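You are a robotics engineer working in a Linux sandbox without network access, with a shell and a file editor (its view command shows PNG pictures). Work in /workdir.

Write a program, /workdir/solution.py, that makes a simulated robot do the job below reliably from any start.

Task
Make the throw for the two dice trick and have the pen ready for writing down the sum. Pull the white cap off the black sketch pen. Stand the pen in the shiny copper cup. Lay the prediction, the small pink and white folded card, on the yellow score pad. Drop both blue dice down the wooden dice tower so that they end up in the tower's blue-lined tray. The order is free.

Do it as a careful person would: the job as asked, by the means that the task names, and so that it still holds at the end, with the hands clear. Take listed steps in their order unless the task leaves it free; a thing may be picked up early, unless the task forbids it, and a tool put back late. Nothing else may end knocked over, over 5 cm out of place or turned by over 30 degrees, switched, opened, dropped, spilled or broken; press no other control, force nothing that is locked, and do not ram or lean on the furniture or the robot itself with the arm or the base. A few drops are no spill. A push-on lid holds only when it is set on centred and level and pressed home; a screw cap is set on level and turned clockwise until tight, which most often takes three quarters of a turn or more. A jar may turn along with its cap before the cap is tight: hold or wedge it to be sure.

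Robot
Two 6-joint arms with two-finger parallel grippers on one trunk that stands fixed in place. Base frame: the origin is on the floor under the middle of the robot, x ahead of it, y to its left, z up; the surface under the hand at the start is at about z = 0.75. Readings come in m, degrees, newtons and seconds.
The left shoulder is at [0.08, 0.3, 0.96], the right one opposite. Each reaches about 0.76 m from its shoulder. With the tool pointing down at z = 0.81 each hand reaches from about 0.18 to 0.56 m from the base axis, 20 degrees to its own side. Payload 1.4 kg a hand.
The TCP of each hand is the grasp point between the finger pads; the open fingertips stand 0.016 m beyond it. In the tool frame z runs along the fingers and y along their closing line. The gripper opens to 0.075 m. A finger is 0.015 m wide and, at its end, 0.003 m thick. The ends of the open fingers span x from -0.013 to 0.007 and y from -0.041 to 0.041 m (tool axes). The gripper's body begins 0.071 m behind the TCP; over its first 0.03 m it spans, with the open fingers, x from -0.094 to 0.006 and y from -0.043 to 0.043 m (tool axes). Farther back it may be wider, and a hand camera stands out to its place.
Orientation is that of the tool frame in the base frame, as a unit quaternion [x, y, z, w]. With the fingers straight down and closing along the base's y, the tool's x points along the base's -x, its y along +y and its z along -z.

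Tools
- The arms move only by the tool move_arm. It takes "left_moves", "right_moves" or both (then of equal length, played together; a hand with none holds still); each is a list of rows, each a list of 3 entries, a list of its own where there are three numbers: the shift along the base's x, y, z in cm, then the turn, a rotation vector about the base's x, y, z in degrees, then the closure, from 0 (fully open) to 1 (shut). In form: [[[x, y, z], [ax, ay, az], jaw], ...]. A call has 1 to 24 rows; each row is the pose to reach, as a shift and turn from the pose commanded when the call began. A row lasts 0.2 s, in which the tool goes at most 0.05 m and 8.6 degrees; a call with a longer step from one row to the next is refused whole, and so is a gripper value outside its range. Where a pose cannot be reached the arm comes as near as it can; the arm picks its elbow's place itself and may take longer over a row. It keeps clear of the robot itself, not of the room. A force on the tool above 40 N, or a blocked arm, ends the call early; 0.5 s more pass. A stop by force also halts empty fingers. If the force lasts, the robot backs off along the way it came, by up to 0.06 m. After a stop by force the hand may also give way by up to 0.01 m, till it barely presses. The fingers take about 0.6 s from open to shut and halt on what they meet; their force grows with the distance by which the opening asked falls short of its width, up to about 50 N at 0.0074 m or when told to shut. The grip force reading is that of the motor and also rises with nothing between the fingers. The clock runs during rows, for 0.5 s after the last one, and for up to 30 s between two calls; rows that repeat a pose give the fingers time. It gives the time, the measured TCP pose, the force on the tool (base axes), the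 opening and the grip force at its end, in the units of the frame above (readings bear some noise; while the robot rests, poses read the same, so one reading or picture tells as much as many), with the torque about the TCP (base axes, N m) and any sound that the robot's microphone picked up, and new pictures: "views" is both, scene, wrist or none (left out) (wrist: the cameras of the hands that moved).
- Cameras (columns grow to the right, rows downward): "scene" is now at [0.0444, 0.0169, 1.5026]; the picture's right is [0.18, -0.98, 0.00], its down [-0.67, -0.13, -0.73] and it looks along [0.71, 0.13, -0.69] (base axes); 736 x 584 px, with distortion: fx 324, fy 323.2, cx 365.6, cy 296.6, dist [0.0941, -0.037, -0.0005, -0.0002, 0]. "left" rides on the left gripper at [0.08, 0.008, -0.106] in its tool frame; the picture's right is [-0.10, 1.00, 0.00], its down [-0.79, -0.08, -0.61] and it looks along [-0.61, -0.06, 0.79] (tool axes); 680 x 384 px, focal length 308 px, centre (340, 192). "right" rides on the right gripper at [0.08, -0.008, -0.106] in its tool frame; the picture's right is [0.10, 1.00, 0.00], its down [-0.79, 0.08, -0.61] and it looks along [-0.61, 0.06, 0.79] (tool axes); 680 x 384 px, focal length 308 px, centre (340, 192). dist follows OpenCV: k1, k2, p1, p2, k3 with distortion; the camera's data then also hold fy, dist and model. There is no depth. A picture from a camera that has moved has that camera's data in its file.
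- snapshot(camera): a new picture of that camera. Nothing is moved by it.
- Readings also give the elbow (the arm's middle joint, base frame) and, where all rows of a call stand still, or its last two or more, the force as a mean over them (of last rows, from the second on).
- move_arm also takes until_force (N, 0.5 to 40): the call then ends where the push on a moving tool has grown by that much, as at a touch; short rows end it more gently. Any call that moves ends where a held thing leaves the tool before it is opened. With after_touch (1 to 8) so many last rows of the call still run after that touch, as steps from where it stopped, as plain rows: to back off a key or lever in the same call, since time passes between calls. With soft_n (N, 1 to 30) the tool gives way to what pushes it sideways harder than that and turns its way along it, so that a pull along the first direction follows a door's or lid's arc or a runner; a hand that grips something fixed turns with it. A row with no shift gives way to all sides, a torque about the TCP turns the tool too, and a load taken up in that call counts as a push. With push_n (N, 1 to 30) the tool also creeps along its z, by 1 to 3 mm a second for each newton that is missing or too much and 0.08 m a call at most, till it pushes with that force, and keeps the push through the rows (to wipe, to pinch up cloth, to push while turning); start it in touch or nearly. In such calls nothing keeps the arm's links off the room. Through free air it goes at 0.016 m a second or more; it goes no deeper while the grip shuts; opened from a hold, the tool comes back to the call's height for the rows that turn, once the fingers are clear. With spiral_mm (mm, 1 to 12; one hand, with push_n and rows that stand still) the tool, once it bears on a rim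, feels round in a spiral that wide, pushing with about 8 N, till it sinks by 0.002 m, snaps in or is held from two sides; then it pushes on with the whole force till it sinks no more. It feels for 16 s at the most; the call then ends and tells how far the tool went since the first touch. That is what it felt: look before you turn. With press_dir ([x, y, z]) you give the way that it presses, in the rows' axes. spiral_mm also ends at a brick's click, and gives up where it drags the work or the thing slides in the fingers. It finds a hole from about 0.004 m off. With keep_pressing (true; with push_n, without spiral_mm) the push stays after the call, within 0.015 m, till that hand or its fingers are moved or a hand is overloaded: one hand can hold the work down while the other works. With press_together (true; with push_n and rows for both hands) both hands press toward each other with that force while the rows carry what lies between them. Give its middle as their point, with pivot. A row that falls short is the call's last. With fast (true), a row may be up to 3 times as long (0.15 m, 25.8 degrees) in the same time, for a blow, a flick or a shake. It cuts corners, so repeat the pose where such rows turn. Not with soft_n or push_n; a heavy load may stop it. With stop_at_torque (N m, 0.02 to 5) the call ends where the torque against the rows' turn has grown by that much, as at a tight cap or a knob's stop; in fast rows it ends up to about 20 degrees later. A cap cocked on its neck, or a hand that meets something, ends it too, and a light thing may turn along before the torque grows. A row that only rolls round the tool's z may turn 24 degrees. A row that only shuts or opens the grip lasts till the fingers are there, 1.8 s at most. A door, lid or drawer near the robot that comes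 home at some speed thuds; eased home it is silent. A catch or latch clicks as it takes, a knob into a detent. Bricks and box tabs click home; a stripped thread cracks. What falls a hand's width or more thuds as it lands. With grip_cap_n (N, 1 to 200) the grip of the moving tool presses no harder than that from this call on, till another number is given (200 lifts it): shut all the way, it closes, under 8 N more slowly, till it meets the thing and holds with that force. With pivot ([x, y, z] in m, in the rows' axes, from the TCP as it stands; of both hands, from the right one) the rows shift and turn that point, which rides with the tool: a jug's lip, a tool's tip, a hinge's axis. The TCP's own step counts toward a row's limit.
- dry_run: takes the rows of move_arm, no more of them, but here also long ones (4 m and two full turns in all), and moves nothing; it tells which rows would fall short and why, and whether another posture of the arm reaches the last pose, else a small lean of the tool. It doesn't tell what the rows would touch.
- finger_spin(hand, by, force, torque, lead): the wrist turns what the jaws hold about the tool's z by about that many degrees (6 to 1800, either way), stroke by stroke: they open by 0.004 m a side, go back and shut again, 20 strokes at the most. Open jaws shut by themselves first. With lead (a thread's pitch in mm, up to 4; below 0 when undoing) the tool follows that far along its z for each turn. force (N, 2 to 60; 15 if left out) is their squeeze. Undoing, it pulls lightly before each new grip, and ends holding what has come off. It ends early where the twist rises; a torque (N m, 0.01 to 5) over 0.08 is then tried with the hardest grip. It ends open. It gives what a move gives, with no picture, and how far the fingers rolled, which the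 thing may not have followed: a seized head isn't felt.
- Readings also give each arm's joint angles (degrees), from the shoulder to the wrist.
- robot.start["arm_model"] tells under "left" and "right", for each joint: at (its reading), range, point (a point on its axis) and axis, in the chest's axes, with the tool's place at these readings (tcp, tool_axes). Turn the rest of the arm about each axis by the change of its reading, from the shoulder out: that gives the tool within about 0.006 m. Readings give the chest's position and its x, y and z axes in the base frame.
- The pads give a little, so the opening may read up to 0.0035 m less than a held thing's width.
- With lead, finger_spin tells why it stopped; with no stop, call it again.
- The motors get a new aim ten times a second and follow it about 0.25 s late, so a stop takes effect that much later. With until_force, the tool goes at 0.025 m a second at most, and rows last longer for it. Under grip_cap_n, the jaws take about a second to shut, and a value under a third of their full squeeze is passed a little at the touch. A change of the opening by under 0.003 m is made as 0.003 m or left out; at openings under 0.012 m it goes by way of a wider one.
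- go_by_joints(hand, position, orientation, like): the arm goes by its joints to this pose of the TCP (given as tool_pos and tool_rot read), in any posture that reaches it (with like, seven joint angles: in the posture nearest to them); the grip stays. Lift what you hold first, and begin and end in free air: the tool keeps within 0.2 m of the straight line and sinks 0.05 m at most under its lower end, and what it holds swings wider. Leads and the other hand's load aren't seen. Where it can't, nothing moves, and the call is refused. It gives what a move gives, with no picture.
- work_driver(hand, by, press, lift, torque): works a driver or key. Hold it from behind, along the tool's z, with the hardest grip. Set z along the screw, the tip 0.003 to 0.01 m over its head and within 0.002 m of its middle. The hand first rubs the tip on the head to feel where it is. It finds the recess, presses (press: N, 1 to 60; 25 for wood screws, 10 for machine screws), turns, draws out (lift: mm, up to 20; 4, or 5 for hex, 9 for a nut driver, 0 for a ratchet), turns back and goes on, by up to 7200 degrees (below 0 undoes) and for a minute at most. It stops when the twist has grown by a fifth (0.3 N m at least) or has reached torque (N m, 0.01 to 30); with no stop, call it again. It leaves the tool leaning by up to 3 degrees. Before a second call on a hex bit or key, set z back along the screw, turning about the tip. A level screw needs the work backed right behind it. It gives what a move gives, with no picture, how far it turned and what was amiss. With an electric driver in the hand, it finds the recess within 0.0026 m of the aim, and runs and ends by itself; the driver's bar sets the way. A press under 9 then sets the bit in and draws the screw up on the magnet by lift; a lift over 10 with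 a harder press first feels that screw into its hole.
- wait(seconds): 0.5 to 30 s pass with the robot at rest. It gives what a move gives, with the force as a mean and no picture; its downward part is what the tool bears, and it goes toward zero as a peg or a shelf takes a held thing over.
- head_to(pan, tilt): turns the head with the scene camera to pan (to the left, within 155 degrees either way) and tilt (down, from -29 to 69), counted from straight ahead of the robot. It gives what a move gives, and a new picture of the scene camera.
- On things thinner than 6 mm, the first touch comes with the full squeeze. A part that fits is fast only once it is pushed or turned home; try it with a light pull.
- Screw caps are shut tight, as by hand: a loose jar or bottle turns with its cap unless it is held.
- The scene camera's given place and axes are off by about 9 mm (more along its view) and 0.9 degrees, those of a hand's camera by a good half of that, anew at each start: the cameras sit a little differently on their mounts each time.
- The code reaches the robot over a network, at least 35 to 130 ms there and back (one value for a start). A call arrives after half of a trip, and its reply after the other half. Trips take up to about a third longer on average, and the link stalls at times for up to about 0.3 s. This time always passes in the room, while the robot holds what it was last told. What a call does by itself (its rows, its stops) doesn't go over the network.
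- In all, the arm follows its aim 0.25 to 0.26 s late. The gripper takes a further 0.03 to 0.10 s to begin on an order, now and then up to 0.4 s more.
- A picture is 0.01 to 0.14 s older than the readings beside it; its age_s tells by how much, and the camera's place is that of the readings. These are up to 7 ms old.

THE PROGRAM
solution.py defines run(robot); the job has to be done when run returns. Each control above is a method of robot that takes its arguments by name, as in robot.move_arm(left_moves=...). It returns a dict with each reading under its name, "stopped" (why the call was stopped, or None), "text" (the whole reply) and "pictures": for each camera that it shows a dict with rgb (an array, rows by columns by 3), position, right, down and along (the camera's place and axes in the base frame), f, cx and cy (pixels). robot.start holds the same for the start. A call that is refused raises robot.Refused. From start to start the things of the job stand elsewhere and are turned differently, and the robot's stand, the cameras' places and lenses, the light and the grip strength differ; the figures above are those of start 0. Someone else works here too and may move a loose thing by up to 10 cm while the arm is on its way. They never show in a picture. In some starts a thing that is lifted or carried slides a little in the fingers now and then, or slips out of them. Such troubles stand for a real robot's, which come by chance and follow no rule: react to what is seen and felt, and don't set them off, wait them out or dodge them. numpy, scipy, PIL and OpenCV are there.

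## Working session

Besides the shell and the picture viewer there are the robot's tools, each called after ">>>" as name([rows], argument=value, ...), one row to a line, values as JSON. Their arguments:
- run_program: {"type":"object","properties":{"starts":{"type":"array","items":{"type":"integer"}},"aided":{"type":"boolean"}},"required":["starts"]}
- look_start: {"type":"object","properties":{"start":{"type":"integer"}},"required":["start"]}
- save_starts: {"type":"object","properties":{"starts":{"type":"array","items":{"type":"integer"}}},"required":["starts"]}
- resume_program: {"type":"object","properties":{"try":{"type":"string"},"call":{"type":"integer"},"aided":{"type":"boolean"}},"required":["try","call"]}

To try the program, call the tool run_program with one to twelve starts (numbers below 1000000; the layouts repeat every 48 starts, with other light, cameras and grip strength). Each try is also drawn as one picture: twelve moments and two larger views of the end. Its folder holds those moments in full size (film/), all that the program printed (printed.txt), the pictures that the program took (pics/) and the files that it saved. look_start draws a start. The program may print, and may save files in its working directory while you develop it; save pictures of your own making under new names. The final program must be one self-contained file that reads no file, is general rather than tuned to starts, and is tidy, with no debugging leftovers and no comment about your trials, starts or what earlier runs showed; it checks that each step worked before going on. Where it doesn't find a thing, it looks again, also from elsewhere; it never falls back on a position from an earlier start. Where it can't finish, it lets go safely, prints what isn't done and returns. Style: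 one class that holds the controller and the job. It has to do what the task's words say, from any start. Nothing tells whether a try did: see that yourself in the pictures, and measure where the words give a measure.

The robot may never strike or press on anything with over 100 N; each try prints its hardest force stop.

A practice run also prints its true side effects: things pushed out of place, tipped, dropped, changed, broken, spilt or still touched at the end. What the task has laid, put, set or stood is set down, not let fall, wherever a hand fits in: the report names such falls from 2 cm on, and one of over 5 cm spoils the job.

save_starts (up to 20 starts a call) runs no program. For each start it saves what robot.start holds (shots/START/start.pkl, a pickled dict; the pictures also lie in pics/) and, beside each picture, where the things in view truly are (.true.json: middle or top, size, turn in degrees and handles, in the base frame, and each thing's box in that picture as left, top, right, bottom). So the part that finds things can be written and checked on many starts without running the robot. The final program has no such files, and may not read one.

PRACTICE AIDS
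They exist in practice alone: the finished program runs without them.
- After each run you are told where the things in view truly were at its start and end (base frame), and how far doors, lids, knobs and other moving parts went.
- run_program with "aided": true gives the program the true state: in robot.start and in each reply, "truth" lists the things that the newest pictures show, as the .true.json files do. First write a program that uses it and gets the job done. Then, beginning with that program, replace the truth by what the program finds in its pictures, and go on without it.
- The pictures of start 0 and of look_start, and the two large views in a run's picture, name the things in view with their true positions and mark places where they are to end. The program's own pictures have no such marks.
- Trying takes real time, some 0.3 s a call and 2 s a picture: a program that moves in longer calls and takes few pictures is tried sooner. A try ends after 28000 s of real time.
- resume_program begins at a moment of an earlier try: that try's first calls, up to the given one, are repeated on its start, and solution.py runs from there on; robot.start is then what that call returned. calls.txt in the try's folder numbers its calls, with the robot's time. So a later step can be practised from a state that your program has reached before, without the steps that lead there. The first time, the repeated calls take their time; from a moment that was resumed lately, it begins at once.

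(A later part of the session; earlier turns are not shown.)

```bash
cd /workdir; cat src/d_things.py
```

```text
# ---------------------------------------------------------------------------- things

def block(half, low, high, middle=(0.0, 0.0)):
    return box((-half[0], -half[1], low), (half[0], half[1], high)) + [*middle, 0.0]


def rod(start, end, radius):
    """A round rod that lies along x."""
    return np.vstack([ring(radius, x, 8)[:, ::-1] for x in (start, end)]) + CAP_RADIUS * UP


HINGE = np.array([(-CARD_HALF[0], -CARD_HALF[1], 0.001), (CARD_HALF[0], -CARD_HALF[1], 0.001)])
CARD = [block(CARD_HALF, 0, 0.001),
        np.vstack([HINGE, HINGE + LEAF_LENGTH * rot_x(LEAF_SLOPE)[:, 1], HINGE + 0.026 * rot_x(45)[:, 1]])]
CUBE = block((DIE / 2, DIE / 2), 0, DIE)
THROW = CUBE + TRAY_FLOOR * UP
TOWER = [block((SHAFT_HALF, SHAFT_HALF), 0, SHAFT_HEIGHT, (0, SHAFT_MIDDLE)), block(TRAY_HALF, 0, TRAY_HEIGHT)]
OPEN_TOWER = [block((SHAFT_HALF, SHAFT_HALF), 0, BAFFLE_END[2], (0, SHAFT_MIDDLE)), TOWER[1]] + [
    block((SHAFT_HALF, 0.001), 0, SHAFT_HEIGHT - 0.004, (0, SHAFT_HALF - 0.003)) @ rot_z(turn) + [0, SHAFT_MIDDLE, 0]
    for turn in range(0, 360, 90)]
LINING = block((TRAY_HALF[0] - TRAY_WALL, 0.07), 0.018, 0.018, (0, -0.055))
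TRAY_SPOTS = list(product((-0.035, 0.0, 0.035), (-0.115, -0.075, -0.035, 0.005), [0.018]))
FOOTPRINT = np.array(list(product(np.linspace(-1, 1, 5), np.linspace(-1, 1, 10), [0]))) * [*TRAY_HALF, 0]
STRAYS = np.array(list(product((-0.13, 0.0, 0.13), (-0.15, -0.22, -0.3), [0.0])))
CUP = np.vstack([ring(CUP_FOOT, 0), ring(CUP_RIM, CUP_HEIGHT)])
PAD = block((PAD_HALF[0], PAD_HALF[1] + PAD_BINDING), 0, PAD_HEIGHT)
BARREL, PLUG = rod(0, PEN_LENGTH, PEN_RADIUS), rod(0, 0.005, PEN_RADIUS)
CAP = rod(-CAP_LENGTH / 2, CAP_LENGTH / 2, CAP_RADIUS)
CAP_ON = rod(BARREL_END, BARREL_END + CAP_LENGTH, CAP_RADIUS)
PEN = np.vstack([BARREL[:8], CAP_ON[8:]])

# body: its convex solids. parts: solids, colour and weight of what is matched in pictures. period: the turn
# after which it looks the same. mark: what stands out best. least: the likeness from which it counts as found.
Kind = namedtuple("Kind", "body parts period mark shade least")
KINDS = {
    "tower": Kind(TOWER, [(TOWER, "tower", 0.8), ([LINING], "lining", 0.2)], 360, TOWER[0], "wood", 0.45),
    "cup": Kind([CUP], [([ring(CUP_RIM, CUP_HEIGHT)], "copper", 1)], 0, block((0.03, 0.03), CUP_HEIGHT, CUP_HEIGHT),
                "copper", 0.5),
    "pad": Kind([PAD], [([block(PAD_HALF, 0, PAD_HEIGHT)], "white", 1)], 180, block((0.06, 0.06), 0, 0), "white", 0.65),
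    "die": Kind([CUBE], [([CUBE], "blue", 1)], 90, block((DIE / 2, DIE / 2), DIE / 2, DIE / 2), "blue", 0.45),
    "pen": Kind([PEN], [([PEN], "thin", 0.6), ([CAP_ON], "ivory", 0.4)], 360, PEN, "thin", 0.45),
    "barrel": Kind([BARREL], [([BARREL], "thin", 0.8), ([PLUG], "ivory", 0.2)], 360, BARREL, "thin", 0.45),
    "card": Kind(CARD, [(CARD, "pale", 1)], 360, block((0.017, 0.017), 0.01, 0.01), "pale", 0.58),
    "cap": Kind([CAP], [([CAP], "ivory", 1)], 180, CAP, "ivory", 0.55),
    "throw": Kind([THROW], [([THROW], "spotted", 1)], 90, block((DIE / 2, DIE / 2), DIE, DIE), "spotted", 0.2),
}
TARGETS, DICE = ("tower", "cup", "pad"), ("first die", "second die")


def kind_of(name):
    return KINDS[name.split()[-1]]


def body_of(name, place):
    return [placed(place, solid) for solid in kind_of(name).body]


def middle_of(name, place):
    return placed(place, kind_of(name).mark.mean(axis=0))


def radius_of(name):
    return np.ptp(np.vstack(kind_of(name).body), axis=0).max() / 2


def bounds(name, place):
    """Blocks that cover a thing; the tower's mouth is left open."""
    if name == "cup":
        return [(placed(place, (share - 1 / 6) * CUP_HEIGHT * UP), place[1], CUP_HEIGHT / 6 * UP,
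                 CUP_FOOT + share * (CUP_RIM - CUP_FOOT)) for share in (1 / 3, 2 / 3, 1)]
    return [(placed(place, (solid.min(axis=0) + solid.max(axis=0)) / 2), place[1], np.ptp(solid, axis=0) / 2, 0.0)
            for solid in (OPEN_TOWER if name == "tower" else kind_of(name).body)]


def ground(view, name):
    """A channel of a view as it would be with nothing on the table."""
    if name not in view["grounds"]:
        bare = bare_table(view)
        small = [cv2.resize(image, None, fx=0.125, fy=0.125, interpolation=cv2.INTER_AREA)
                 for image in (view[name] * bare, bare)]
        total, weight = (cv2.GaussianBlur(image, (0, 0), 3) + 0.02 * cv2.GaussianBlur(image, (0, 0), 12) +
                         1e-4 * (image.mean() + 1e-3) for image in small)
        view["grounds"][name] = cv2.resize(total / weight, bare.shape[::-1])
    return view["grounds"][name]


def off_median(image):
    """How far each pixel, of values from -1 to 7, lies above the median of its neighbourhood."""
    small = cv2.resize(image, None, fx=0.5, fy=0.5, interpolation=cv2.INTER_AREA)
    median = cv2.medianBlur(np.uint8(np.clip(32 * small + 32.5, 0, 255)), 27)
    return image - cv2.resize(median.astype(np.float32) / 32 - 1, image.shape[::-1])


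def colour(view, name):
    """How well each pixel has a named colour, from 0 to 1."""
    red, warm, light = view["red"], view["warm"], view["light"]
    halo = disc(view["zoom"])

    def of(other):
        return colour(view, other)

    def excess(channel):
        return view[channel] - ground(view, channel)

    recipes = {
        "grey": lambda: ramp(red / ground(view, "red"), 0.85, 0.5) * ramp(red + warm, -0.6, -0.3),
        "gain": lambda: light / ground(view, "light"),
        "pale": lambda: cv2.erode(of("grey") * ramp(of("gain"), 0.5, 0.85), halo),
        "white": lambda: cv2.erode(of("grey") * ramp(of("gain"), 1.3, 1.9), halo),
        "dull": lambda: ramp(off_median(red), -0.08, -0.22),
        "stark": lambda: ramp(np.abs(off_median(np.log(light))), 0.25, 0.5) * ramp(red, 0.45, 0.3),
        "thin": lambda: np.maximum(of("dull"), of("stark")),
        "ivory": lambda: cv2.erode(ramp(off_median(np.log(light)), 0.25, 0.6) * ramp(red, 0.4, 0.25), halo),
        "lining": lambda: ramp(red + warm, 0.1, -0.3),
        "blue": lambda: cv2.morphologyEx(of("lining"), cv2.MORPH_CLOSE, np.ones((5, 5))),
        "pips": lambda: ramp(cv2.morphologyEx(np.log(light), cv2.MORPH_TOPHAT, disc(4)), 0.12, 0.3) * of("blue"),
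        "spotted": lambda: cv2.erode(cv2.dilate(of("pips"), disc(6)), disc(3)),
        "copper": lambda: ramp(excess("red") + excess("warm"), 0.2, 0.55) * ramp(red, 0.4, 0.6),
        "wood": lambda: ramp(excess("warm") - excess("red"), 0.1, 0.25) * ramp(red, 0.06, 0.14),
        "tower": lambda: np.maximum(of("wood"), ramp(red + warm, 0.3, 0.0) * ramp(of("gain"), 2, 1.5)),
    }
    if name not in view["colours"]:
        view["colours"][name] = recipes[name]().astype(np.float32)
    return view["colours"][name]


def evidence(view, solids, name, unsure=()):
    """A colour's vote and the share that can be seen, within the outlines of convex solids and round them."""
    outlines = [project(view, solid) for solid in solids]
    corners = np.vstack(outlines)
    band = int(np.clip(0.25 * np.sqrt(cv2.contourArea(cv2.convexHull(corners.astype(np.float32)))), 4, 18))
    low, high = corners.min(axis=0).astype(int) - band - 1, corners.max(axis=0).astype(int) + band + 2
    start, end = np.maximum(low, 0), np.minimum(high, view["valid"].shape[::-1])
    if (end <= start).any() or (high - low).max() > 1200:
        return np.zeros((2, 2))
    inside, around = np.zeros((2, *(high - low)[::-1]), np.uint8)
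    for outline in outlines:
        hull = cv2.convexHull(np.rint((outline - low) * 16).astype(np.int32))
        cv2.fillConvexPoly(inside, hull, 255, cv2.LINE_AA, 4)
        cv2.polylines(around, [hull], True, 255, 2 * band, cv2.LINE_AA, 4)
    around = cv2.subtract(around, inside)
    for solid in unsure:
        cv2.fillConvexPoly(around, cv2.convexHull(np.rint(project(view, solid) - low).astype(np.int32)), 0)
    window = np.s_[start[1]:end[1], start[0]:end[0]]
    crop = np.s_[start[1] - low[1]:end[1] - low[1], start[0] - low[0]:end[0] - low[0]]
    valid = view["valid"][window]
    vote = (colour(view, name)[window] - 0.5) * valid
    return np.array([[np.vdot(image, mask[crop].astype(np.float32)) / (cv2.sumElems(mask)[0] + 1)
                      for image in (vote, valid)] for mask in (inside, around)])


def telling_views(name, place, views):
    """The cup is known by its mouth, which has to be seen from above."""
    lines = [view["at"] - middle_of(name, place) for view in views] if name == "cup" else [UP] * len(views)
    return [view for view, line in zip(views, lines) if line[2] > 0.4 * length(line)]


def likeness(name, place, views, sharpness=2):
    """From 0 to 1: how well a thing's colours fill its outline and, with some `sharpness`, end at it."""
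    unsure, total = body_of(name, place) if name == "cup" else [], 0.0
    for solids, shade, weight in kind_of(name).parts:
        votes = np.zeros((2, 2))
        for view in telling_views(name, place, views):
            votes += evidence(view, [placed(place, solid) for solid in solids], shade, unsure)
        fill, spill = votes[:, 0] / np.maximum(votes[:, 1], 0.5)
        total += weight * (0.5 + fill) * (0.5 - spill) ** sharpness
    return total


def share_seen(name, place, views):
    shares = [evidence(view, body_of(name, place), "gain")[0, 1] for view in telling_views(name, place, views)]
    return max(shares, default=0.0)


def fit_place(name, views, middle, headings=None, level=TABLE):
    """The best likeness and place of a thing whose mark lies near a point."""
    kind = kind_of(name)
    size, centre = np.ptp(kind.mark, axis=0)[:2], kind.mark.mean(axis=0)
    steps = np.r_[size / 4, np.clip(12 * size.min() / size.max(), 3, 12) * (kind.period > 0)]

    def improve(place, steps, rounds):
        def varied(values):
            return chain(place, lying(centre + [*values[:2], 0] - rot_z(values[2]) @ centre, values[2], 0.0))

        quality, values = climb(lambda values: likeness(name, varied(values), views), np.zeros(3), steps, rounds)
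        return quality, varied(values)

    headings = np.arange(0, max(kind.period, 1), 30) if headings is None else headings
    rough = [improve(lying(middle - rot_z(heading) @ centre, heading, level), steps * [1, 1, 0], 2)
             for heading in headings]
    return max((improve(place, steps, 5) for _, place in sorted(rough, key=first)[-3:]), key=first)


def without_slide(name, place, last):
    """A rod with a hidden end seems to slide along itself; where it lies on its last line, that is taken back."""
    aside = placed(undo(last), middle_of(name, place))[1]
    turn = wrap(heading_of(place[1][:, 0]) - heading_of(last[1][:, 0]), 180)
    if abs(aside) > 0.01 or abs(turn) > 10:
        return place
    centre = kind_of(name).mark.mean(axis=0)
    return chain(last, lying(centre + [0, aside, 0] - rot_z(turn) @ centre, turn, 0.0))


def find(name, views, region, count=3):
    """Likenesses and places of what looks like a thing in a region of the map."""
    kind = kind_of(name)
    half = np.ptp(kind.mark, axis=0)[:2] / 2 / MAP_CELL
    reach = int(1.8 * half.max()) + 4
    grid = np.stack(np.mgrid[-reach:reach + 1, -reach:reach + 1], axis=-1)
    turns = [0] if half[0] == half[1] else np.arange(0, 180, 25 * half[1] / half[0] + 4)
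    low, high = TABLE + kind.mark[:, 2].min(), TABLE + kind.mark[:, 2].max()
    flat = np.mean([np.minimum(to_map(view, shade * view["valid"], low),
                               1 - to_map(view, (1 - shade) * view["valid"], high))
                    for view in views for shade in [colour(view, kind.shade)]], axis=0)
    answers = []
    for turn in turns:
        beyond = (np.abs(grid @ rot_z(turn)[:2, :2]) - half).max(axis=-1)
        inside, around = beyond < 0, (beyond > 1) & (beyond < 3 + 0.6 * half.min())
        answers.append(cv2.filter2D(flat, -1, (inside / inside.sum() - around / around.sum()).astype(np.float32)))
    best, found = np.max(answers, axis=0) * region, []
    while len(found) < count and best.max() > 0.12:
        cell = np.unravel_index(best.argmax(), best.shape)
        turn, middle = turns[np.argmax([answer[cell] for answer in answers])], map_points([cell])[0]
        headings = np.arange(turn, turn + kind.period, 180) if len(turns) > 1 else None
        found.append(fit_place(name, views, middle, headings))
        best[map_range(middle) < 0.008 + 1.4 * half.max() * MAP_CELL] = 0
    return found


# ---------------------------------------------------------------------------- grasps

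def pinch(point, heading, tilt, floor=None, lean=0.0):
    """The pose of the TCP, in a thing's frame, with the fingertips round a point and `floor` above its underside."""
    axes = rot_x(lean) @ tool_axes(heading, tilt)
    position = np.array(point, float) - axes @ (PINCH_IN_AIR if floor is None else PINCH)
    if floor is not None:
        position[2] = floor - (FINGERTIP @ axes.T)[:, 2].min()
    return position, axes


# Costs and grasps. The card is taken by the faces of its raised leaf, the pen with the fingertips on the table.
TILTS = (0, 15, 30, 42, 52)
DIE_GRASPS = [((wrap(heading, 90) / 20) ** 2 + tilt / 60, pinch((0, 0, DIE / 2), heading, tilt, 0.002))
              for heading in range(0, 360, 15) for tilt in TILTS if heading % 90 != 45]
CARD_GRASPS = [(abs(tilt) / 60 + cost, pinch((0, 0, 0.018), heading, tilt, floor, lean))
               for heading in (0, 180) for tilt in (-30, -15) + TILTS
               for cost, floor, lean in ((0, 0.007, 0), (4, 0.014, 0), (5, 0.01, 15), (5, 0.01, -15),
                                         (9, 0.013, 28), (9, 0.013, -28))]
PEN_GRASPS = [(tilt / 60 + 100 * abs(along - 0.06), pinch((along, 0, PEN_RADIUS), heading, tilt, -0.002))
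              for along in (0.06, 0.025, 0.095) for heading in (0, 180) for tilt in TILTS]
RIM_GRASPS = [(tilt / 60 + abs(wall) / 45, chain(lying((0, SHAFT_MIDDLE), wall, SHAFT_HEIGHT),
                                                 pinch((0, 0.003 - SHAFT_HALF, 0), heading, tilt, -0.02)))
              for wall in (0, 90, -90) for heading in (0, 180) for tilt in (*TILTS, 60)]
BUTT = np.array([0.024, 0.0, PEN_RADIUS])
BUTT_GRASPS = [(abs(tilt - 40) / 20, pinch(BUTT, 0, tilt, -0.002)) for tilt in (35, 40, 48)]
CAP_GRASP = pinch((BARREL_END + 0.021, 0, CAP_RADIUS), 180, 52)
CAP_SEAT = np.array([BARREL_END + CAP_LENGTH / 2, 0.0, 0.0]), np.eye(3)
TIP_GRASP = pinch((BARREL_END - 0.012, 0, CAP_RADIUS), 180, 55)
NO_LOAD = np.zeros((0, 4))
OPENINGS = {"die": 0.05, "card": 0.048, "pen": 0.036, "barrel": 0.036, "cap": 0.03, "tower": 0.04}
HELD_WIDTHS = {"die": (0.012, 0.027), "card": (0.004, 0.014), "pen": (0.003, 0.011), "barrel": (0.003, 0.011),
               "cap": (0.004, 0.013), "tower": (0.002, 0.013)}
DROP_OPENING = 0.03
FALLS = (0.036, 0.043, 0.055, 0.07)
UNGUARDED = 14
RAKE_TIP = np.array([0.012, 0.0, -0.005])
STROKES = (0.07, 0.04, 0.025)
PULLS = (0.07, 0.1)


def opening_for(name):
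    return OPENINGS[name.split()[-1]]


def load_spheres(name, grasp):
    """Spheres that mark out a held thing, in the tool frame."""
    points = np.vstack(kind_of(name).body)
    corners = box(points.min(axis=0), points.max(axis=0))
    centres = placed(undo(grasp), np.vstack([corners, (corners + corners.mean(axis=0)) / 2]))
    return np.c_[centres, np.full(len(centres), 0.001)]


def hardship(hand, pose, clearance, rise):
    """How awkward it is to come down onto a pose; infinite where it can't be done."""
    postures = []
    for step in {0.0, rise}:
        postures.append(solve(hand, *raised(pose, step)))
        if postures[-1] is None:
            return np.inf
    gap, slack = min(map(clearance, postures)), np.minimum(postures - JOINT_LOW, JOINT_HIGH - postures).min()
    return np.inf if gap < 0.002 else 3 * ramp(gap, 0.025, 0.0) ** 2 + ramp(slack, 15, 0)
```

```bash
cd /workdir; cat src/e_core.py
```

```text
class DiceTrick:
    """Controls the robot and does the job."""

    def __init__(self, robot):
        self.robot = robot
        self.reading = robot.start
        self.random = np.random.default_rng(0)
        self.errors = np.zeros(len(ERROR_SIZE))
        self.certainty = np.diag(1 / ERROR_SIZE)
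        self.play = {hand: np.zeros(6) for hand in HANDS}
        self.aim = {hand: self.read_joints(hand) for hand in HANDS}
        self.closure = {hand: 0.0 for hand in HANDS}
        self.given_mount = {hand: self.read_mount(hand) for hand in HANDS}
        self.given_head = self.backdrop = self.table = None
        self.table_top = self.work_area = self.within_reach = self.room = self.clutter = None
        self.places, self.held = {}, {}
        self.doubts = []
        self.capped, self.tower_home = True, None
        self.delivered = Counter()
        self.parts = {"both dice down the tower, into its tray": (self.dice_are_thrown, self.throw_die),
                      "the tower in its place": (self.tower_is_home, self.put_tower_back),
                      "the card on the pad": (self.card_is_laid, self.lay_card),
                      "the cap off the pen and the pen in the cup": (self.pen_is_stood, self.stand_pen)}
        self.part, self.done = None, {}
        self.setbacks, self.past_setbacks = 0, Counter()

    # ------------------------------------------------------------------------ calibration

    def read_joints(self, hand):
        return np.delete(np.array(self.reading[hand + "_joint angles"], float), 2)

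    def read_mount(self, hand):
        picture = self.reading["pictures"][hand]
        axes = Rotation.from_quat(self.reading[hand + "_tool_rot"]).as_matrix()
        return ((np.array(picture["position"]) - self.reading[hand + "_tool_pos"]) @ axes,
                np.array([picture["right"], picture["down"], picture["along"]]) @ axes)

    def opening(self, hand):
        return self.reading[hand + "_width"]

    def holds(self, hand):
        return self.opening(hand) > 0.002

    def offsets(self, hand, joints):
        return joint_errors(self.errors[ERROR_PART[hand]], gravity_torques(hand, joints)) + self.play[hand]

    def joints(self, hand):
        read = self.read_joints(hand)
        return read + self.offsets(hand, read)

    def pose(self, hand):
        return forward(hand, self.joints(hand))

    def mount(self, hand):
        """Place and axes of a hand's camera in the tool frame."""
        errors, (at, axes) = self.errors[ERROR_PART[hand]], self.given_mount[hand]
        return at + errors[15:] @ axes, axes @ rot_vector(errors[12:15]).T

    def camera(self, name):
        """Place and axes of a camera in the base frame."""
        if name == "scene":
            errors, (at, axes) = self.errors[ERROR_PART[name]], self.given_head
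            return {"at": at + errors[3:] @ axes, "axes": axes @ rot_vector(errors[:3]).T}
        (position, tool), (at, axes) = self.pose(name), self.mount(name)
        return {"at": position + tool @ at, "axes": axes @ tool.T}

    def refine(self, hand, misfit):
        """Fits the errors, and the present play of one arm, to a measurement and to all earlier ones.

        Returns the square root of the errors' information matrix with the measurement in it.
        """
        before, sizes = self.errors.copy(), np.r_[JOINT_PLAY, ERROR_SIZE]

        def residuals(values):
            self.play[hand], self.errors = np.split(values * sizes, [6])
            play = np.sign(values[:6]) * np.sqrt(4 * np.log1p(values[:6] ** 2 / 4))
            return np.r_[play, self.certainty @ (self.errors - before), misfit()]

        fit = least_squares(residuals, np.r_[np.zeros(6), before] / sizes, method="lm", xtol=1e-4, ftol=1e-4)
        residuals(fit.x)
        return np.linalg.qr(fit.jac / sizes, mode="r")[6:, 6:]

    def calibrate_mount(self, hand, views):
        """Measures the camera's place on the hand from pictures of the open fingers."""
        given, axes = self.given_mount[hand][0], self.mount(hand)[1]
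        shift, quality = camera_shift(views, (given, axes))
        if quality > 0.45:
            seen, noise = axes @ (given + shift), [0.0004, 0.0004, 0.0015]
            self.certainty = self.refine(hand, lambda: (self.mount(hand)[1] @ self.mount(hand)[0] - seen) / noise)

    def register(self, hand, view):
        """Refines the calibration by laying a hand's picture of the table over the head's."""
        before = self.errors.copy()
        for reach, tolerance in ((32, 4.0), (6, 1.2)):
            view.update(self.camera(hand))
            self.backdrop.update(self.camera("scene"))
            matches = match_patches(table_pattern(view, 0.42), table_pattern(self.backdrop), reach)
            seen, known = agreeing_matches(*matches, tolerance)
            self.errors = before
            if not len(seen):
                continue
            lines = {hand: (seen - view["at"]) @ view["axes"].T,
                     "scene": (known - self.backdrop["at"]) @ self.backdrop["axes"].T}
            noise = np.sqrt(len(seen) / 10) * (0.0007 + 0.004 * np.linalg.norm(seen - view["at"], axis=1))[:, None]

            def misfit():
                ends = [onto_level(camera["at"], lines[name] @ camera["axes"], TABLE)
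                        for name in lines for camera in [self.camera(name)]]
                return ((ends[0] - ends[1])[:, :2] / noise).ravel()

            certainty = self.refine(hand, misfit)
        if len(seen) and length(np.r_[self.certainty @ (self.errors - before), self.play[hand] / JOINT_PLAY]) < 7:
            self.certainty = certainty
        else:
            self.errors, self.play[hand] = before, np.zeros(6)
        view.update(self.camera(hand))

    def prepare(self):
        """Clears the head's sight of the table and calibrates the cameras and arms against one another."""
        for hand in HANDS:
            self.drive(hand, [solve(hand, np.array([0.27, 0.3 * SIDE[hand], 0.93]), tool_axes(0)), PARKED])
        self.reading = self.robot.head_to(pan=0, tilt=55)
        self.backdrop = make_view(self.reading["pictures"]["scene"], 2)
        self.given_head = self.backdrop["at"], self.backdrop["axes"]
        self.table = table_points(self.backdrop)
        parked, self.reading = self.reading, self.robot.start
        views = {hand: [self.hand_view(hand)] for hand in HANDS}
        self.reading = parked
        self.survey()
        for hand in HANDS:
            for point in ((0.45, 0.0), (0.65, 0.12 * SIDE[hand])):
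                if self.go_to_see(hand, lying(point, 0)[0]):
                    views[hand].append(self.look(hand))
            self.calibrate_mount(hand, views[hand])
        self.backdrop.update(self.camera("scene"))
        self.table = table_points(self.backdrop)

    # ------------------------------------------------------------------------ seeing

    def mask_robot(self, view, own=None):
        """Leaves only that part of a view valid which shows the table, or things in front of it."""
        view["valid"] = paint(np.zeros_like(view["valid"]), view, [self.table], 1)
        for hand in HANDS:
            fingers = [placed(self.pose(hand), solid) for solid in finger_solids(self.opening(hand))]
            paint(view["valid"], view, fingers + ([] if hand == own else arm_solids(hand, self.joints(hand))), 0, 5)
        return view

    def hand_view(self, hand, calibrate=True):
        """The latest picture of a hand's camera, with its true pose."""
        view = self.mask_robot({**make_view(self.reading["pictures"][hand]), **self.camera(hand)}, hand)
        if calibrate:
            self.register(hand, view)
        return self.mask_robot(view, hand)

    def look(self, hand, calibrate=True):
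        self.send(hand, [self.aim[hand]] * 2, views="wrist")
        return self.hand_view(hand, calibrate)

    def look_ahead(self):
        picture = self.robot.snapshot(camera="scene")["pictures"]["scene"]
        return self.mask_robot({**make_view(picture, 2), **self.camera("scene")})

    def in_hand(self, hand):
        return chain(self.pose(hand), undo(self.held[hand][1]))

    def without_others(self, name, views):
        """The views with every other known thing blanked out; the pad only where it could be mistaken for this one."""
        things = {**self.places, **{held[0]: self.in_hand(hand) for hand, held in self.held.items()}}
        spared = (name, "pad") if kind_of(name).shade in ("blue", "pale", "copper", "wood") else (name,)
        solids = [solid for other, place in things.items() if other not in spared for solid in body_of(other, place)]
        return [{**view, "valid": paint(view["valid"].copy(), view, solids, 0, 5)} for view in views]

    def note(self, name, place):
        """Keeps a thing's place; what the head saw there is no unknown clutter."""
        self.places[name] = place
        self.backdrop.update(self.camera("scene"))
        shadow = paint(np.zeros_like(self.backdrop["valid"]), self.backdrop, body_of(name, place), 1, 16)
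        self.clutter &= to_map(self.backdrop, shadow) == 0

    def locate(self, name, views, turns=(0,)):
        """Finds a thing in views, near its last place and `turns` from it if it has one; tells whether it did."""
        views, last = self.without_others(name, views), self.places.get(name)
        region = self.table_top if name in DICE else self.work_area if name in TARGETS else self.within_reach
        if last is None:
            fits = find(name, views, region, 4)
        else:
            middle = middle_of(name, last)
            nearby = find(name, views, region & (map_range(middle) < 0.15), 2)
            fits = [(quality - 0.1, place) for quality, place in nearby]
            fits.append(fit_place(name, views, middle, heading_of(last[1][:, 0]) + np.array(turns)))
        fits = [(quality - 0.08 * sum(kind is kind_of(name) and length(point - middle_of(name, place)) < 0.03
                                      for kind, point in self.doubts), place) for quality, place in fits]
        quality, place = max(fits, key=first, default=(0, None))
        if quality <= kind_of(name).least:
            return False
        if self.is_on_pad(name, place):
            place = fit_place(name, views, middle_of(name, place), [heading_of(place[1][:, 0])], TABLE + PAD_HEIGHT)[1]
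        if last is not None and len(turns) == 1 and kind_of(name).shade == "thin":
            place = without_slide(name, place, last)
        self.note(name, place)
        return True

    def is_on_pad(self, name, place):
        if name in ("tower", "pad") or "pad" not in self.places:
            return False
        return bool((np.abs(placed(undo(self.places["pad"]), middle_of(name, place))[:2]) < PAD.max(axis=0)[:2]).all())

    def touching(self, name, place):
        """What the hand may come close to when it takes a thing."""
        return [name, "pad"] if self.is_on_pad(name, place) else [name]

    def survey(self):
        """Finds all things afresh with the arms out of the way; what the head can't see keeps its place."""
        for hand in HANDS:
            self.park(hand)
        view, known, self.places = self.look_ahead(), self.places, {}
        bare, seen = to_map(view, bare_table(view)) > 0.5, to_map(view, view["valid"]) > 0.5
        taken = cv2.morphologyEx(np.uint8(seen & ~bare), cv2.MORPH_OPEN, np.ones((3, 3))) > 0
        self.room = map_distance(taken | ~seen)
        self.table_top = map_distance(~seen) > 0.012
        self.work_area = (map_distance(~seen) > 0.02) & (map_range(np.array([0.35, 0.0])) < 0.57)
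        self.within_reach = self.work_area & (np.minimum(*(map_range(arm_base(hand)) for hand in HANDS)) < 0.72)
        self.clutter = cv2.morphologyEx(cv2.morphologyEx(np.uint8(taken), cv2.MORPH_CLOSE, np.ones((9, 9))),
                                        cv2.MORPH_OPEN, np.ones((7, 7))) > 0
        for name in (*TARGETS, *DICE, *(["pen"] if self.capped else ["cap", "barrel"]), "card"):
            if not self.locate(name, [view]) and name in known:
                is_double = name in DICE and any(length(known[name][0] - at) < 0.03 for at, _ in self.places.values())
                if not is_double and share_seen(name, known[name], self.without_others(name, [view])) < 0.6:
                    self.note(name, known[name])
        return view

    def go_to_see(self, hand, *points):
        """Brings a hand's camera to where it has the clearest sight of some points, if there is such a place."""
        middle, options = np.mean(points, axis=0), []
        solids = [solid for solid in self.obstacles() if solid_distance(solid, middle[None])[0] > 0]
        for swing, tilt, roll, distance in product(range(-75, 76, 25), (-15, 0, 15, 30, 42), range(-90, 91, 45),
                                                   (0.26, 0.32, 0.4, 0.5)):
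            heading = bearing_from(hand, middle) + swing
            axes = tool_axes(heading, tilt, roll)
            camera = middle - distance * axes @ SIGHT
            position = camera - axes @ self.mount(hand)[0]
            is_high = position[2] > TABLE + CUP_HEIGHT + 0.03 and camera[2] - middle[2] > 0.45 * distance
            if is_high and solve(hand, position, axes) is not None:
                glare = max(np.sin(np.radians(heading)), 0) * (tilt + 25) / 30
                cost = 8 * distance + abs(tilt) / 30 + abs(swing) / 90 + glare + 2 * (roll != 0)
                options.append((cost + 10 * share_hidden(points, camera, solids), (position, axes)))
        pose = self.easiest(hand, options, self.clearance_test(hand, spare=0.02), 0.0)[1]
        if pose is not None:
            self.travel(hand, pose)
        return pose is not None

    def is_faint(self, name, views, sharpness, least):
        """Tells whether a thing's place is well in sight and yet doesn't look like it."""
        place, views = self.places[name], self.without_others(name, views)
        return share_seen(name, place, views) > 0.5 and likeness(name, place, views, sharpness) < least

    def glance(self, hand, name, calibrate=True):
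        """Looks at a thing with a hand and the head, and renews the place of any other that has been moved."""
        views = [self.look(hand, calibrate), self.look_ahead()]
        for other in list(self.places):
            if other != name and self.is_faint(other, views, sharpness=2, least=0.3):
                self.locate(other, views)
        return views

    def watch(self, hand, name, calibrate=True):
        """Renews the place of a thing that a hand is going for; raises where it is plainly gone."""
        views = self.glance(hand, name, calibrate)
        if not self.locate(name, views) and self.is_faint(name, views, sharpness=0, least=0.18):
            self.doubt(name)

    def doubt(self, name):
        self.doubts.append((kind_of(name), middle_of(name, self.places.pop(name))))
        raise RuntimeError(f"the {name} is not where it was seen")

    def has_stayed(self, hand, name):
        """A last look from close by: tells whether a thing is still where the hand is going for it."""
        before = self.places[name]
        self.watch(hand, name, calibrate=False)
        after = self.places[name]
        shift = length(middle_of(name, after) - middle_of(name, before))
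        turn = abs(wrap(heading_of(after[1][:, 0]) - heading_of(before[1][:, 0]), 180))
        if shift > (0.02 if name == "tower" else 0.015) or (turn > 25 and name in ("card", "pen", "barrel")):
            return False
        self.places[name] = before
        return True

    def need(self, *names):
        """Searches with the hands' cameras for things that the head doesn't find."""
        for spot in [point for _, point in self.doubts[-1:]] + SEARCH_SPOTS:
            missing, hand = [name for name in names if name not in self.places], hands_by_range(spot)[0]
            if not missing:
                return
            if self.go_to_see(hand, spot):
                view = self.look(hand)
                for name in missing:
                    self.locate(name, [view])
        for name in names:
            if name not in self.places:
                self.setbacks += MOST_SETBACKS // 2
                raise RuntimeError(f"the {name} is nowhere to be seen")
```

```bash
cd /workdir; cat src/f_motion.py
```

```text
    # ------------------------------------------------------------------------ motion

    def obstacles(self, without=()):
        solids = [solid for name, place in self.places.items() if name not in without for solid in bounds(name, place)]
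        if "cup" in self.places and self.delivered["cup"] and "left" not in self.held:
            solids.append((placed(self.places["cup"], 0.1 * UP), np.eye(3), 0.02 * UP, 0.055))
        return solids

    def clearance_test(self, hand, opening=None, load=None, without=(), low=False, partner=False, spare=0.0):
        """A function of the joint angles that tells how far the arm and its load are from everything else.

        With `low` the fingertips and the load may touch the table; `spare` is taken off the distance. With `partner`
        the other arm counts too, and as nearer than it is where it comes close.
        """
        if load is None:
            load = load_spheres(*self.held[hand]) if hand in self.held else NO_LOAD
        on_hand = np.vstack([hand_spheres(self.opening(hand) if opening is None else opening, self.mount(hand)), load])
        allowed = 0.03 * low * ((np.hypot(on_hand[:, 0], on_hand[:, 2]) < 0.016) | (on_hand[:, 3] < 0.0015))
        solids, clutter = self.obstacles(without) + TRUNK, map_distance(self.clutter)
        other = OTHER[hand]
        beside = arm_spheres(other, self.joints(other), hand_spheres(self.opening(other), self.mount(other)))

        def clearance(joints):
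            spheres = arm_spheres(hand, joints, on_hand)
            centres, heights = spheres[:, :3], spheres[:, 2] - TABLE
            gaps = [solid_distance(solid, centres) - MARGIN for solid in solids]
            gaps.append(np.hypot(clutter[map_cells(centres)], np.maximum(heights - CLUTTER_HEIGHT, 0)))
            gaps.append(heights + np.pad(allowed, (0, len(spheres) - len(allowed))))
            apart = (cdist(centres, beside[:, :3]) - beside[:, 3] - spheres[:, 3:]).min() if partner else np.inf
            return min((np.min(gaps, axis=0) - spheres[:, 3]).min(), apart, 2 * apart - WIDE_BERTH) - spare

        return clearance

    def easiest(self, hand, options, clearance, rise=HOVER):
        """Of (cost, pose) options, the one that the hand takes most easily from above, with its cost."""
        best = np.inf, None
        varied = [(cost + self.random.uniform(0, 0.4 * self.setbacks), pose) for cost, pose in options]
        for cost, pose in sorted(varied, key=first):
            if cost < best[0]:
                best = min(best, (cost + hardship(hand, pose, clearance, rise), pose), key=first)
        return best

    def route(self, hand, goal, growth):
        """Joint waypoints from here to a goal that keep clear of everything, or None.

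        Near its ends the route may be as tight as they are; from there the gap has to widen at a rate of `growth`.
        """
        start, clearance = self.joints(hand), self.clearance_test(hand, partner=True)
        ends = [(forward(hand, joints), clearance(joints)) for joints in (start, goal)]

        def is_free(joints):
            position = forward(hand, joints)[0]
            need = min(gap - 0.003 + growth * length(position - pose[0]) for pose, gap in ends)
            return clearance(joints) > min(need, WIDE_BERTH)

        nodes = [start, goal]
        for ((position, axes), _), rise, back in product(ends, (0.005, 0.04, 0.1), (0.0, 0.05, 0.12, 0.2)):
            nodes.append(solve(hand, position + rise * UP - back * axes[:, 2], axes))
        for extra in (0, 40, 150):
            for _ in range(extra):
                bearing, out, height, tilt, roll = self.random.uniform([-80, 0.2, 0.9, 0, -90],
                                                                       [50, 0.55, 1.15, 80, 90])
                bearing *= -SIDE[hand]
                position = np.r_[(arm_base(hand) + out * rot_z(bearing)[:, 0])[:2], height]
                nodes.append(solve(hand, position, tool_axes(bearing, tilt, roll * (1 - tilt / 90))))
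            nodes = nodes[:2] + [joints for joints in nodes[2:] if joints is not None and is_free(joints)]
            costs, checked = cdist(nodes * JOINT_SWEEP, nodes * JOINT_SWEEP) + 0.02, set()
            while np.isfinite((search := dijkstra(costs, indices=1, return_predecessors=True))[0][0]):
                order = [0]
                while order[-1] != 1:
                    order.append(search[1][order[-1]])
                for i, j in zip(order, order[1:]):
                    if (i, j) not in checked:
                        steps = np.linspace(nodes[i], nodes[j], int(costs[i, j] / 0.012) + 2)[1:-1]
                        if not all(map(is_free, self.random.permutation(steps))):
                            costs[i, j] = costs[j, i] = 0
                            break
                        checked.add((i, j))
                else:
                    return [nodes[i] for i in order[1:]]
        return None

    def send(self, hand, aims, **options):
        """One call of the robot, with a row for each set of joint aims; returns why it ended early, if it did."""
        position, axes = forward(hand, self.aim[hand])
        rows = [[(100 * (to - position)).tolist(), turn_between(axes, turned).tolist(), self.closure[hand]]
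                for to, turned in (forward(hand, aim) for aim in aims)]
        self.reading = self.robot.move_arm(**{hand + "_moves": rows}, **options)
        stopped = self.reading["stopped"] or ("out of reach" if "out of reach" in self.reading["text"] else None)
        self.aim[hand] = self.read_joints(hand) if stopped else aims[-1]
        return stopped

    def anchor(self, hand):
        """Commands the pose that a hand is in: a call that ended early leaves the commanded pose in doubt."""
        joints, reading = self.read_joints(hand), self.reading
        with suppress(self.robot.Refused):
            self.reading = self.robot.go_by_joints(hand=hand, position=reading[hand + "_tool_pos"],
                                                   orientation=reading[hand + "_tool_rot"],
                                                   like=reading[hand + "_joint angles"])
            self.aim[hand] = joints

    def drive(self, hand, waypoints, pace=1.0, **options):
        """Follows true joint waypoints, with a lead against friction; returns why it was stopped, if it was."""
        path, aims, way = [self.read_joints(hand)], [self.aim[hand]], np.zeros(6)
        for joints in waypoints:
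            joints = joints - self.offsets(hand, joints)
            count = int(np.abs(joints - path[-1]).max() / 1.5) + 1
            moving = np.abs(joints - path[-1]) > 0.04
            way = np.where(moving, np.sign(joints - path[-1]), way)
            lead = np.where(moving, way * JOINT_FRICTION, aims[-1] - path[-1])
            path += list(np.linspace(path[-1], joints, count + 1)[1:])
            aims += [joints + lead for joints in path[-count:]]
        poses = [forward(hand, aim) for aim in aims]
        efforts = np.cumsum([0] + [max(length(b[0] - a[0]) / 0.04, length(turn_between(a[1], b[1])) / 7.5,
                                       np.abs(step).max() / 7.0, 1e-6) / pace
                                   for a, b, step in zip(poses, poses[1:], np.diff(aims, axis=0))])
        left = np.r_[0, 0.02, 0.1, 0.35, np.arange(0.9, efforts[-1])]
        stations = efforts[-1] - left[left < efforts[-1]][::-1]
        rows = np.stack([np.interp(stations, efforts, column) for column in np.transpose(aims)], axis=1)
        for part in np.array_split(rows, (len(rows) + 23) // 24):
            if stopped := self.send(hand, part, **options):
                return stopped
        return None

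    def follow(self, hand, waypoints, pace=1.0):
        if stopped := self.drive(hand, waypoints, pace):
            raise RuntimeError(f"the {hand} arm was stopped: {stopped}")

    def glide(self, hand, pose, pace=0.5, settle=False):
        """Moves the TCP straight to a pose; with `settle`, corrects what friction leaves of the way."""
        start = self.pose(hand)
        waypoints = [inverse(hand, *step) for step in between(start, pose, int(length(pose[0] - start[0]) / 0.015) + 1)]
        if any(joints is None for joints in waypoints):
            raise RuntimeError(f"the {hand} arm can't reach")
        self.follow(hand, waypoints, pace)
        for _ in range(2 * settle):
            if length(self.pose(hand)[0] - pose[0]) > 0.0018:
                self.follow(hand, waypoints[-1:], pace)

    def cross(self, hand, goal):
        """Goes to joint angles by a free route."""
        waypoints = self.route(hand, goal, 0.25) or self.route(hand, goal, 0.05)
        if waypoints is None:
            raise RuntimeError(f"the {hand} arm finds no free way")
        self.play[hand] = np.zeros(6)
        self.follow(hand, waypoints)

    def park(self, hand):
        if np.abs(self.joints(hand) - PARKED).max() > 8:
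            self.cross(hand, PARKED)

    def travel(self, hand, pose):
        """Goes to a pose of the TCP; the other arm makes room unless it holds something."""
        other = OTHER[hand]
        if other not in self.held:
            self.park(other)
        goal = solve(hand, *pose)
        if goal is None:
            raise RuntimeError(f"the {hand} arm can't reach")
        self.cross(hand, goal)

    def grip(self, hand, opening):
        """Opens or shuts the fingers and returns the opening that they reach."""
        self.closure[hand] = float(np.clip(1 - opening / FULL_OPENING, 0, 1))
        self.send(hand, [self.aim[hand]] * 2)
        return self.opening(hand)
```

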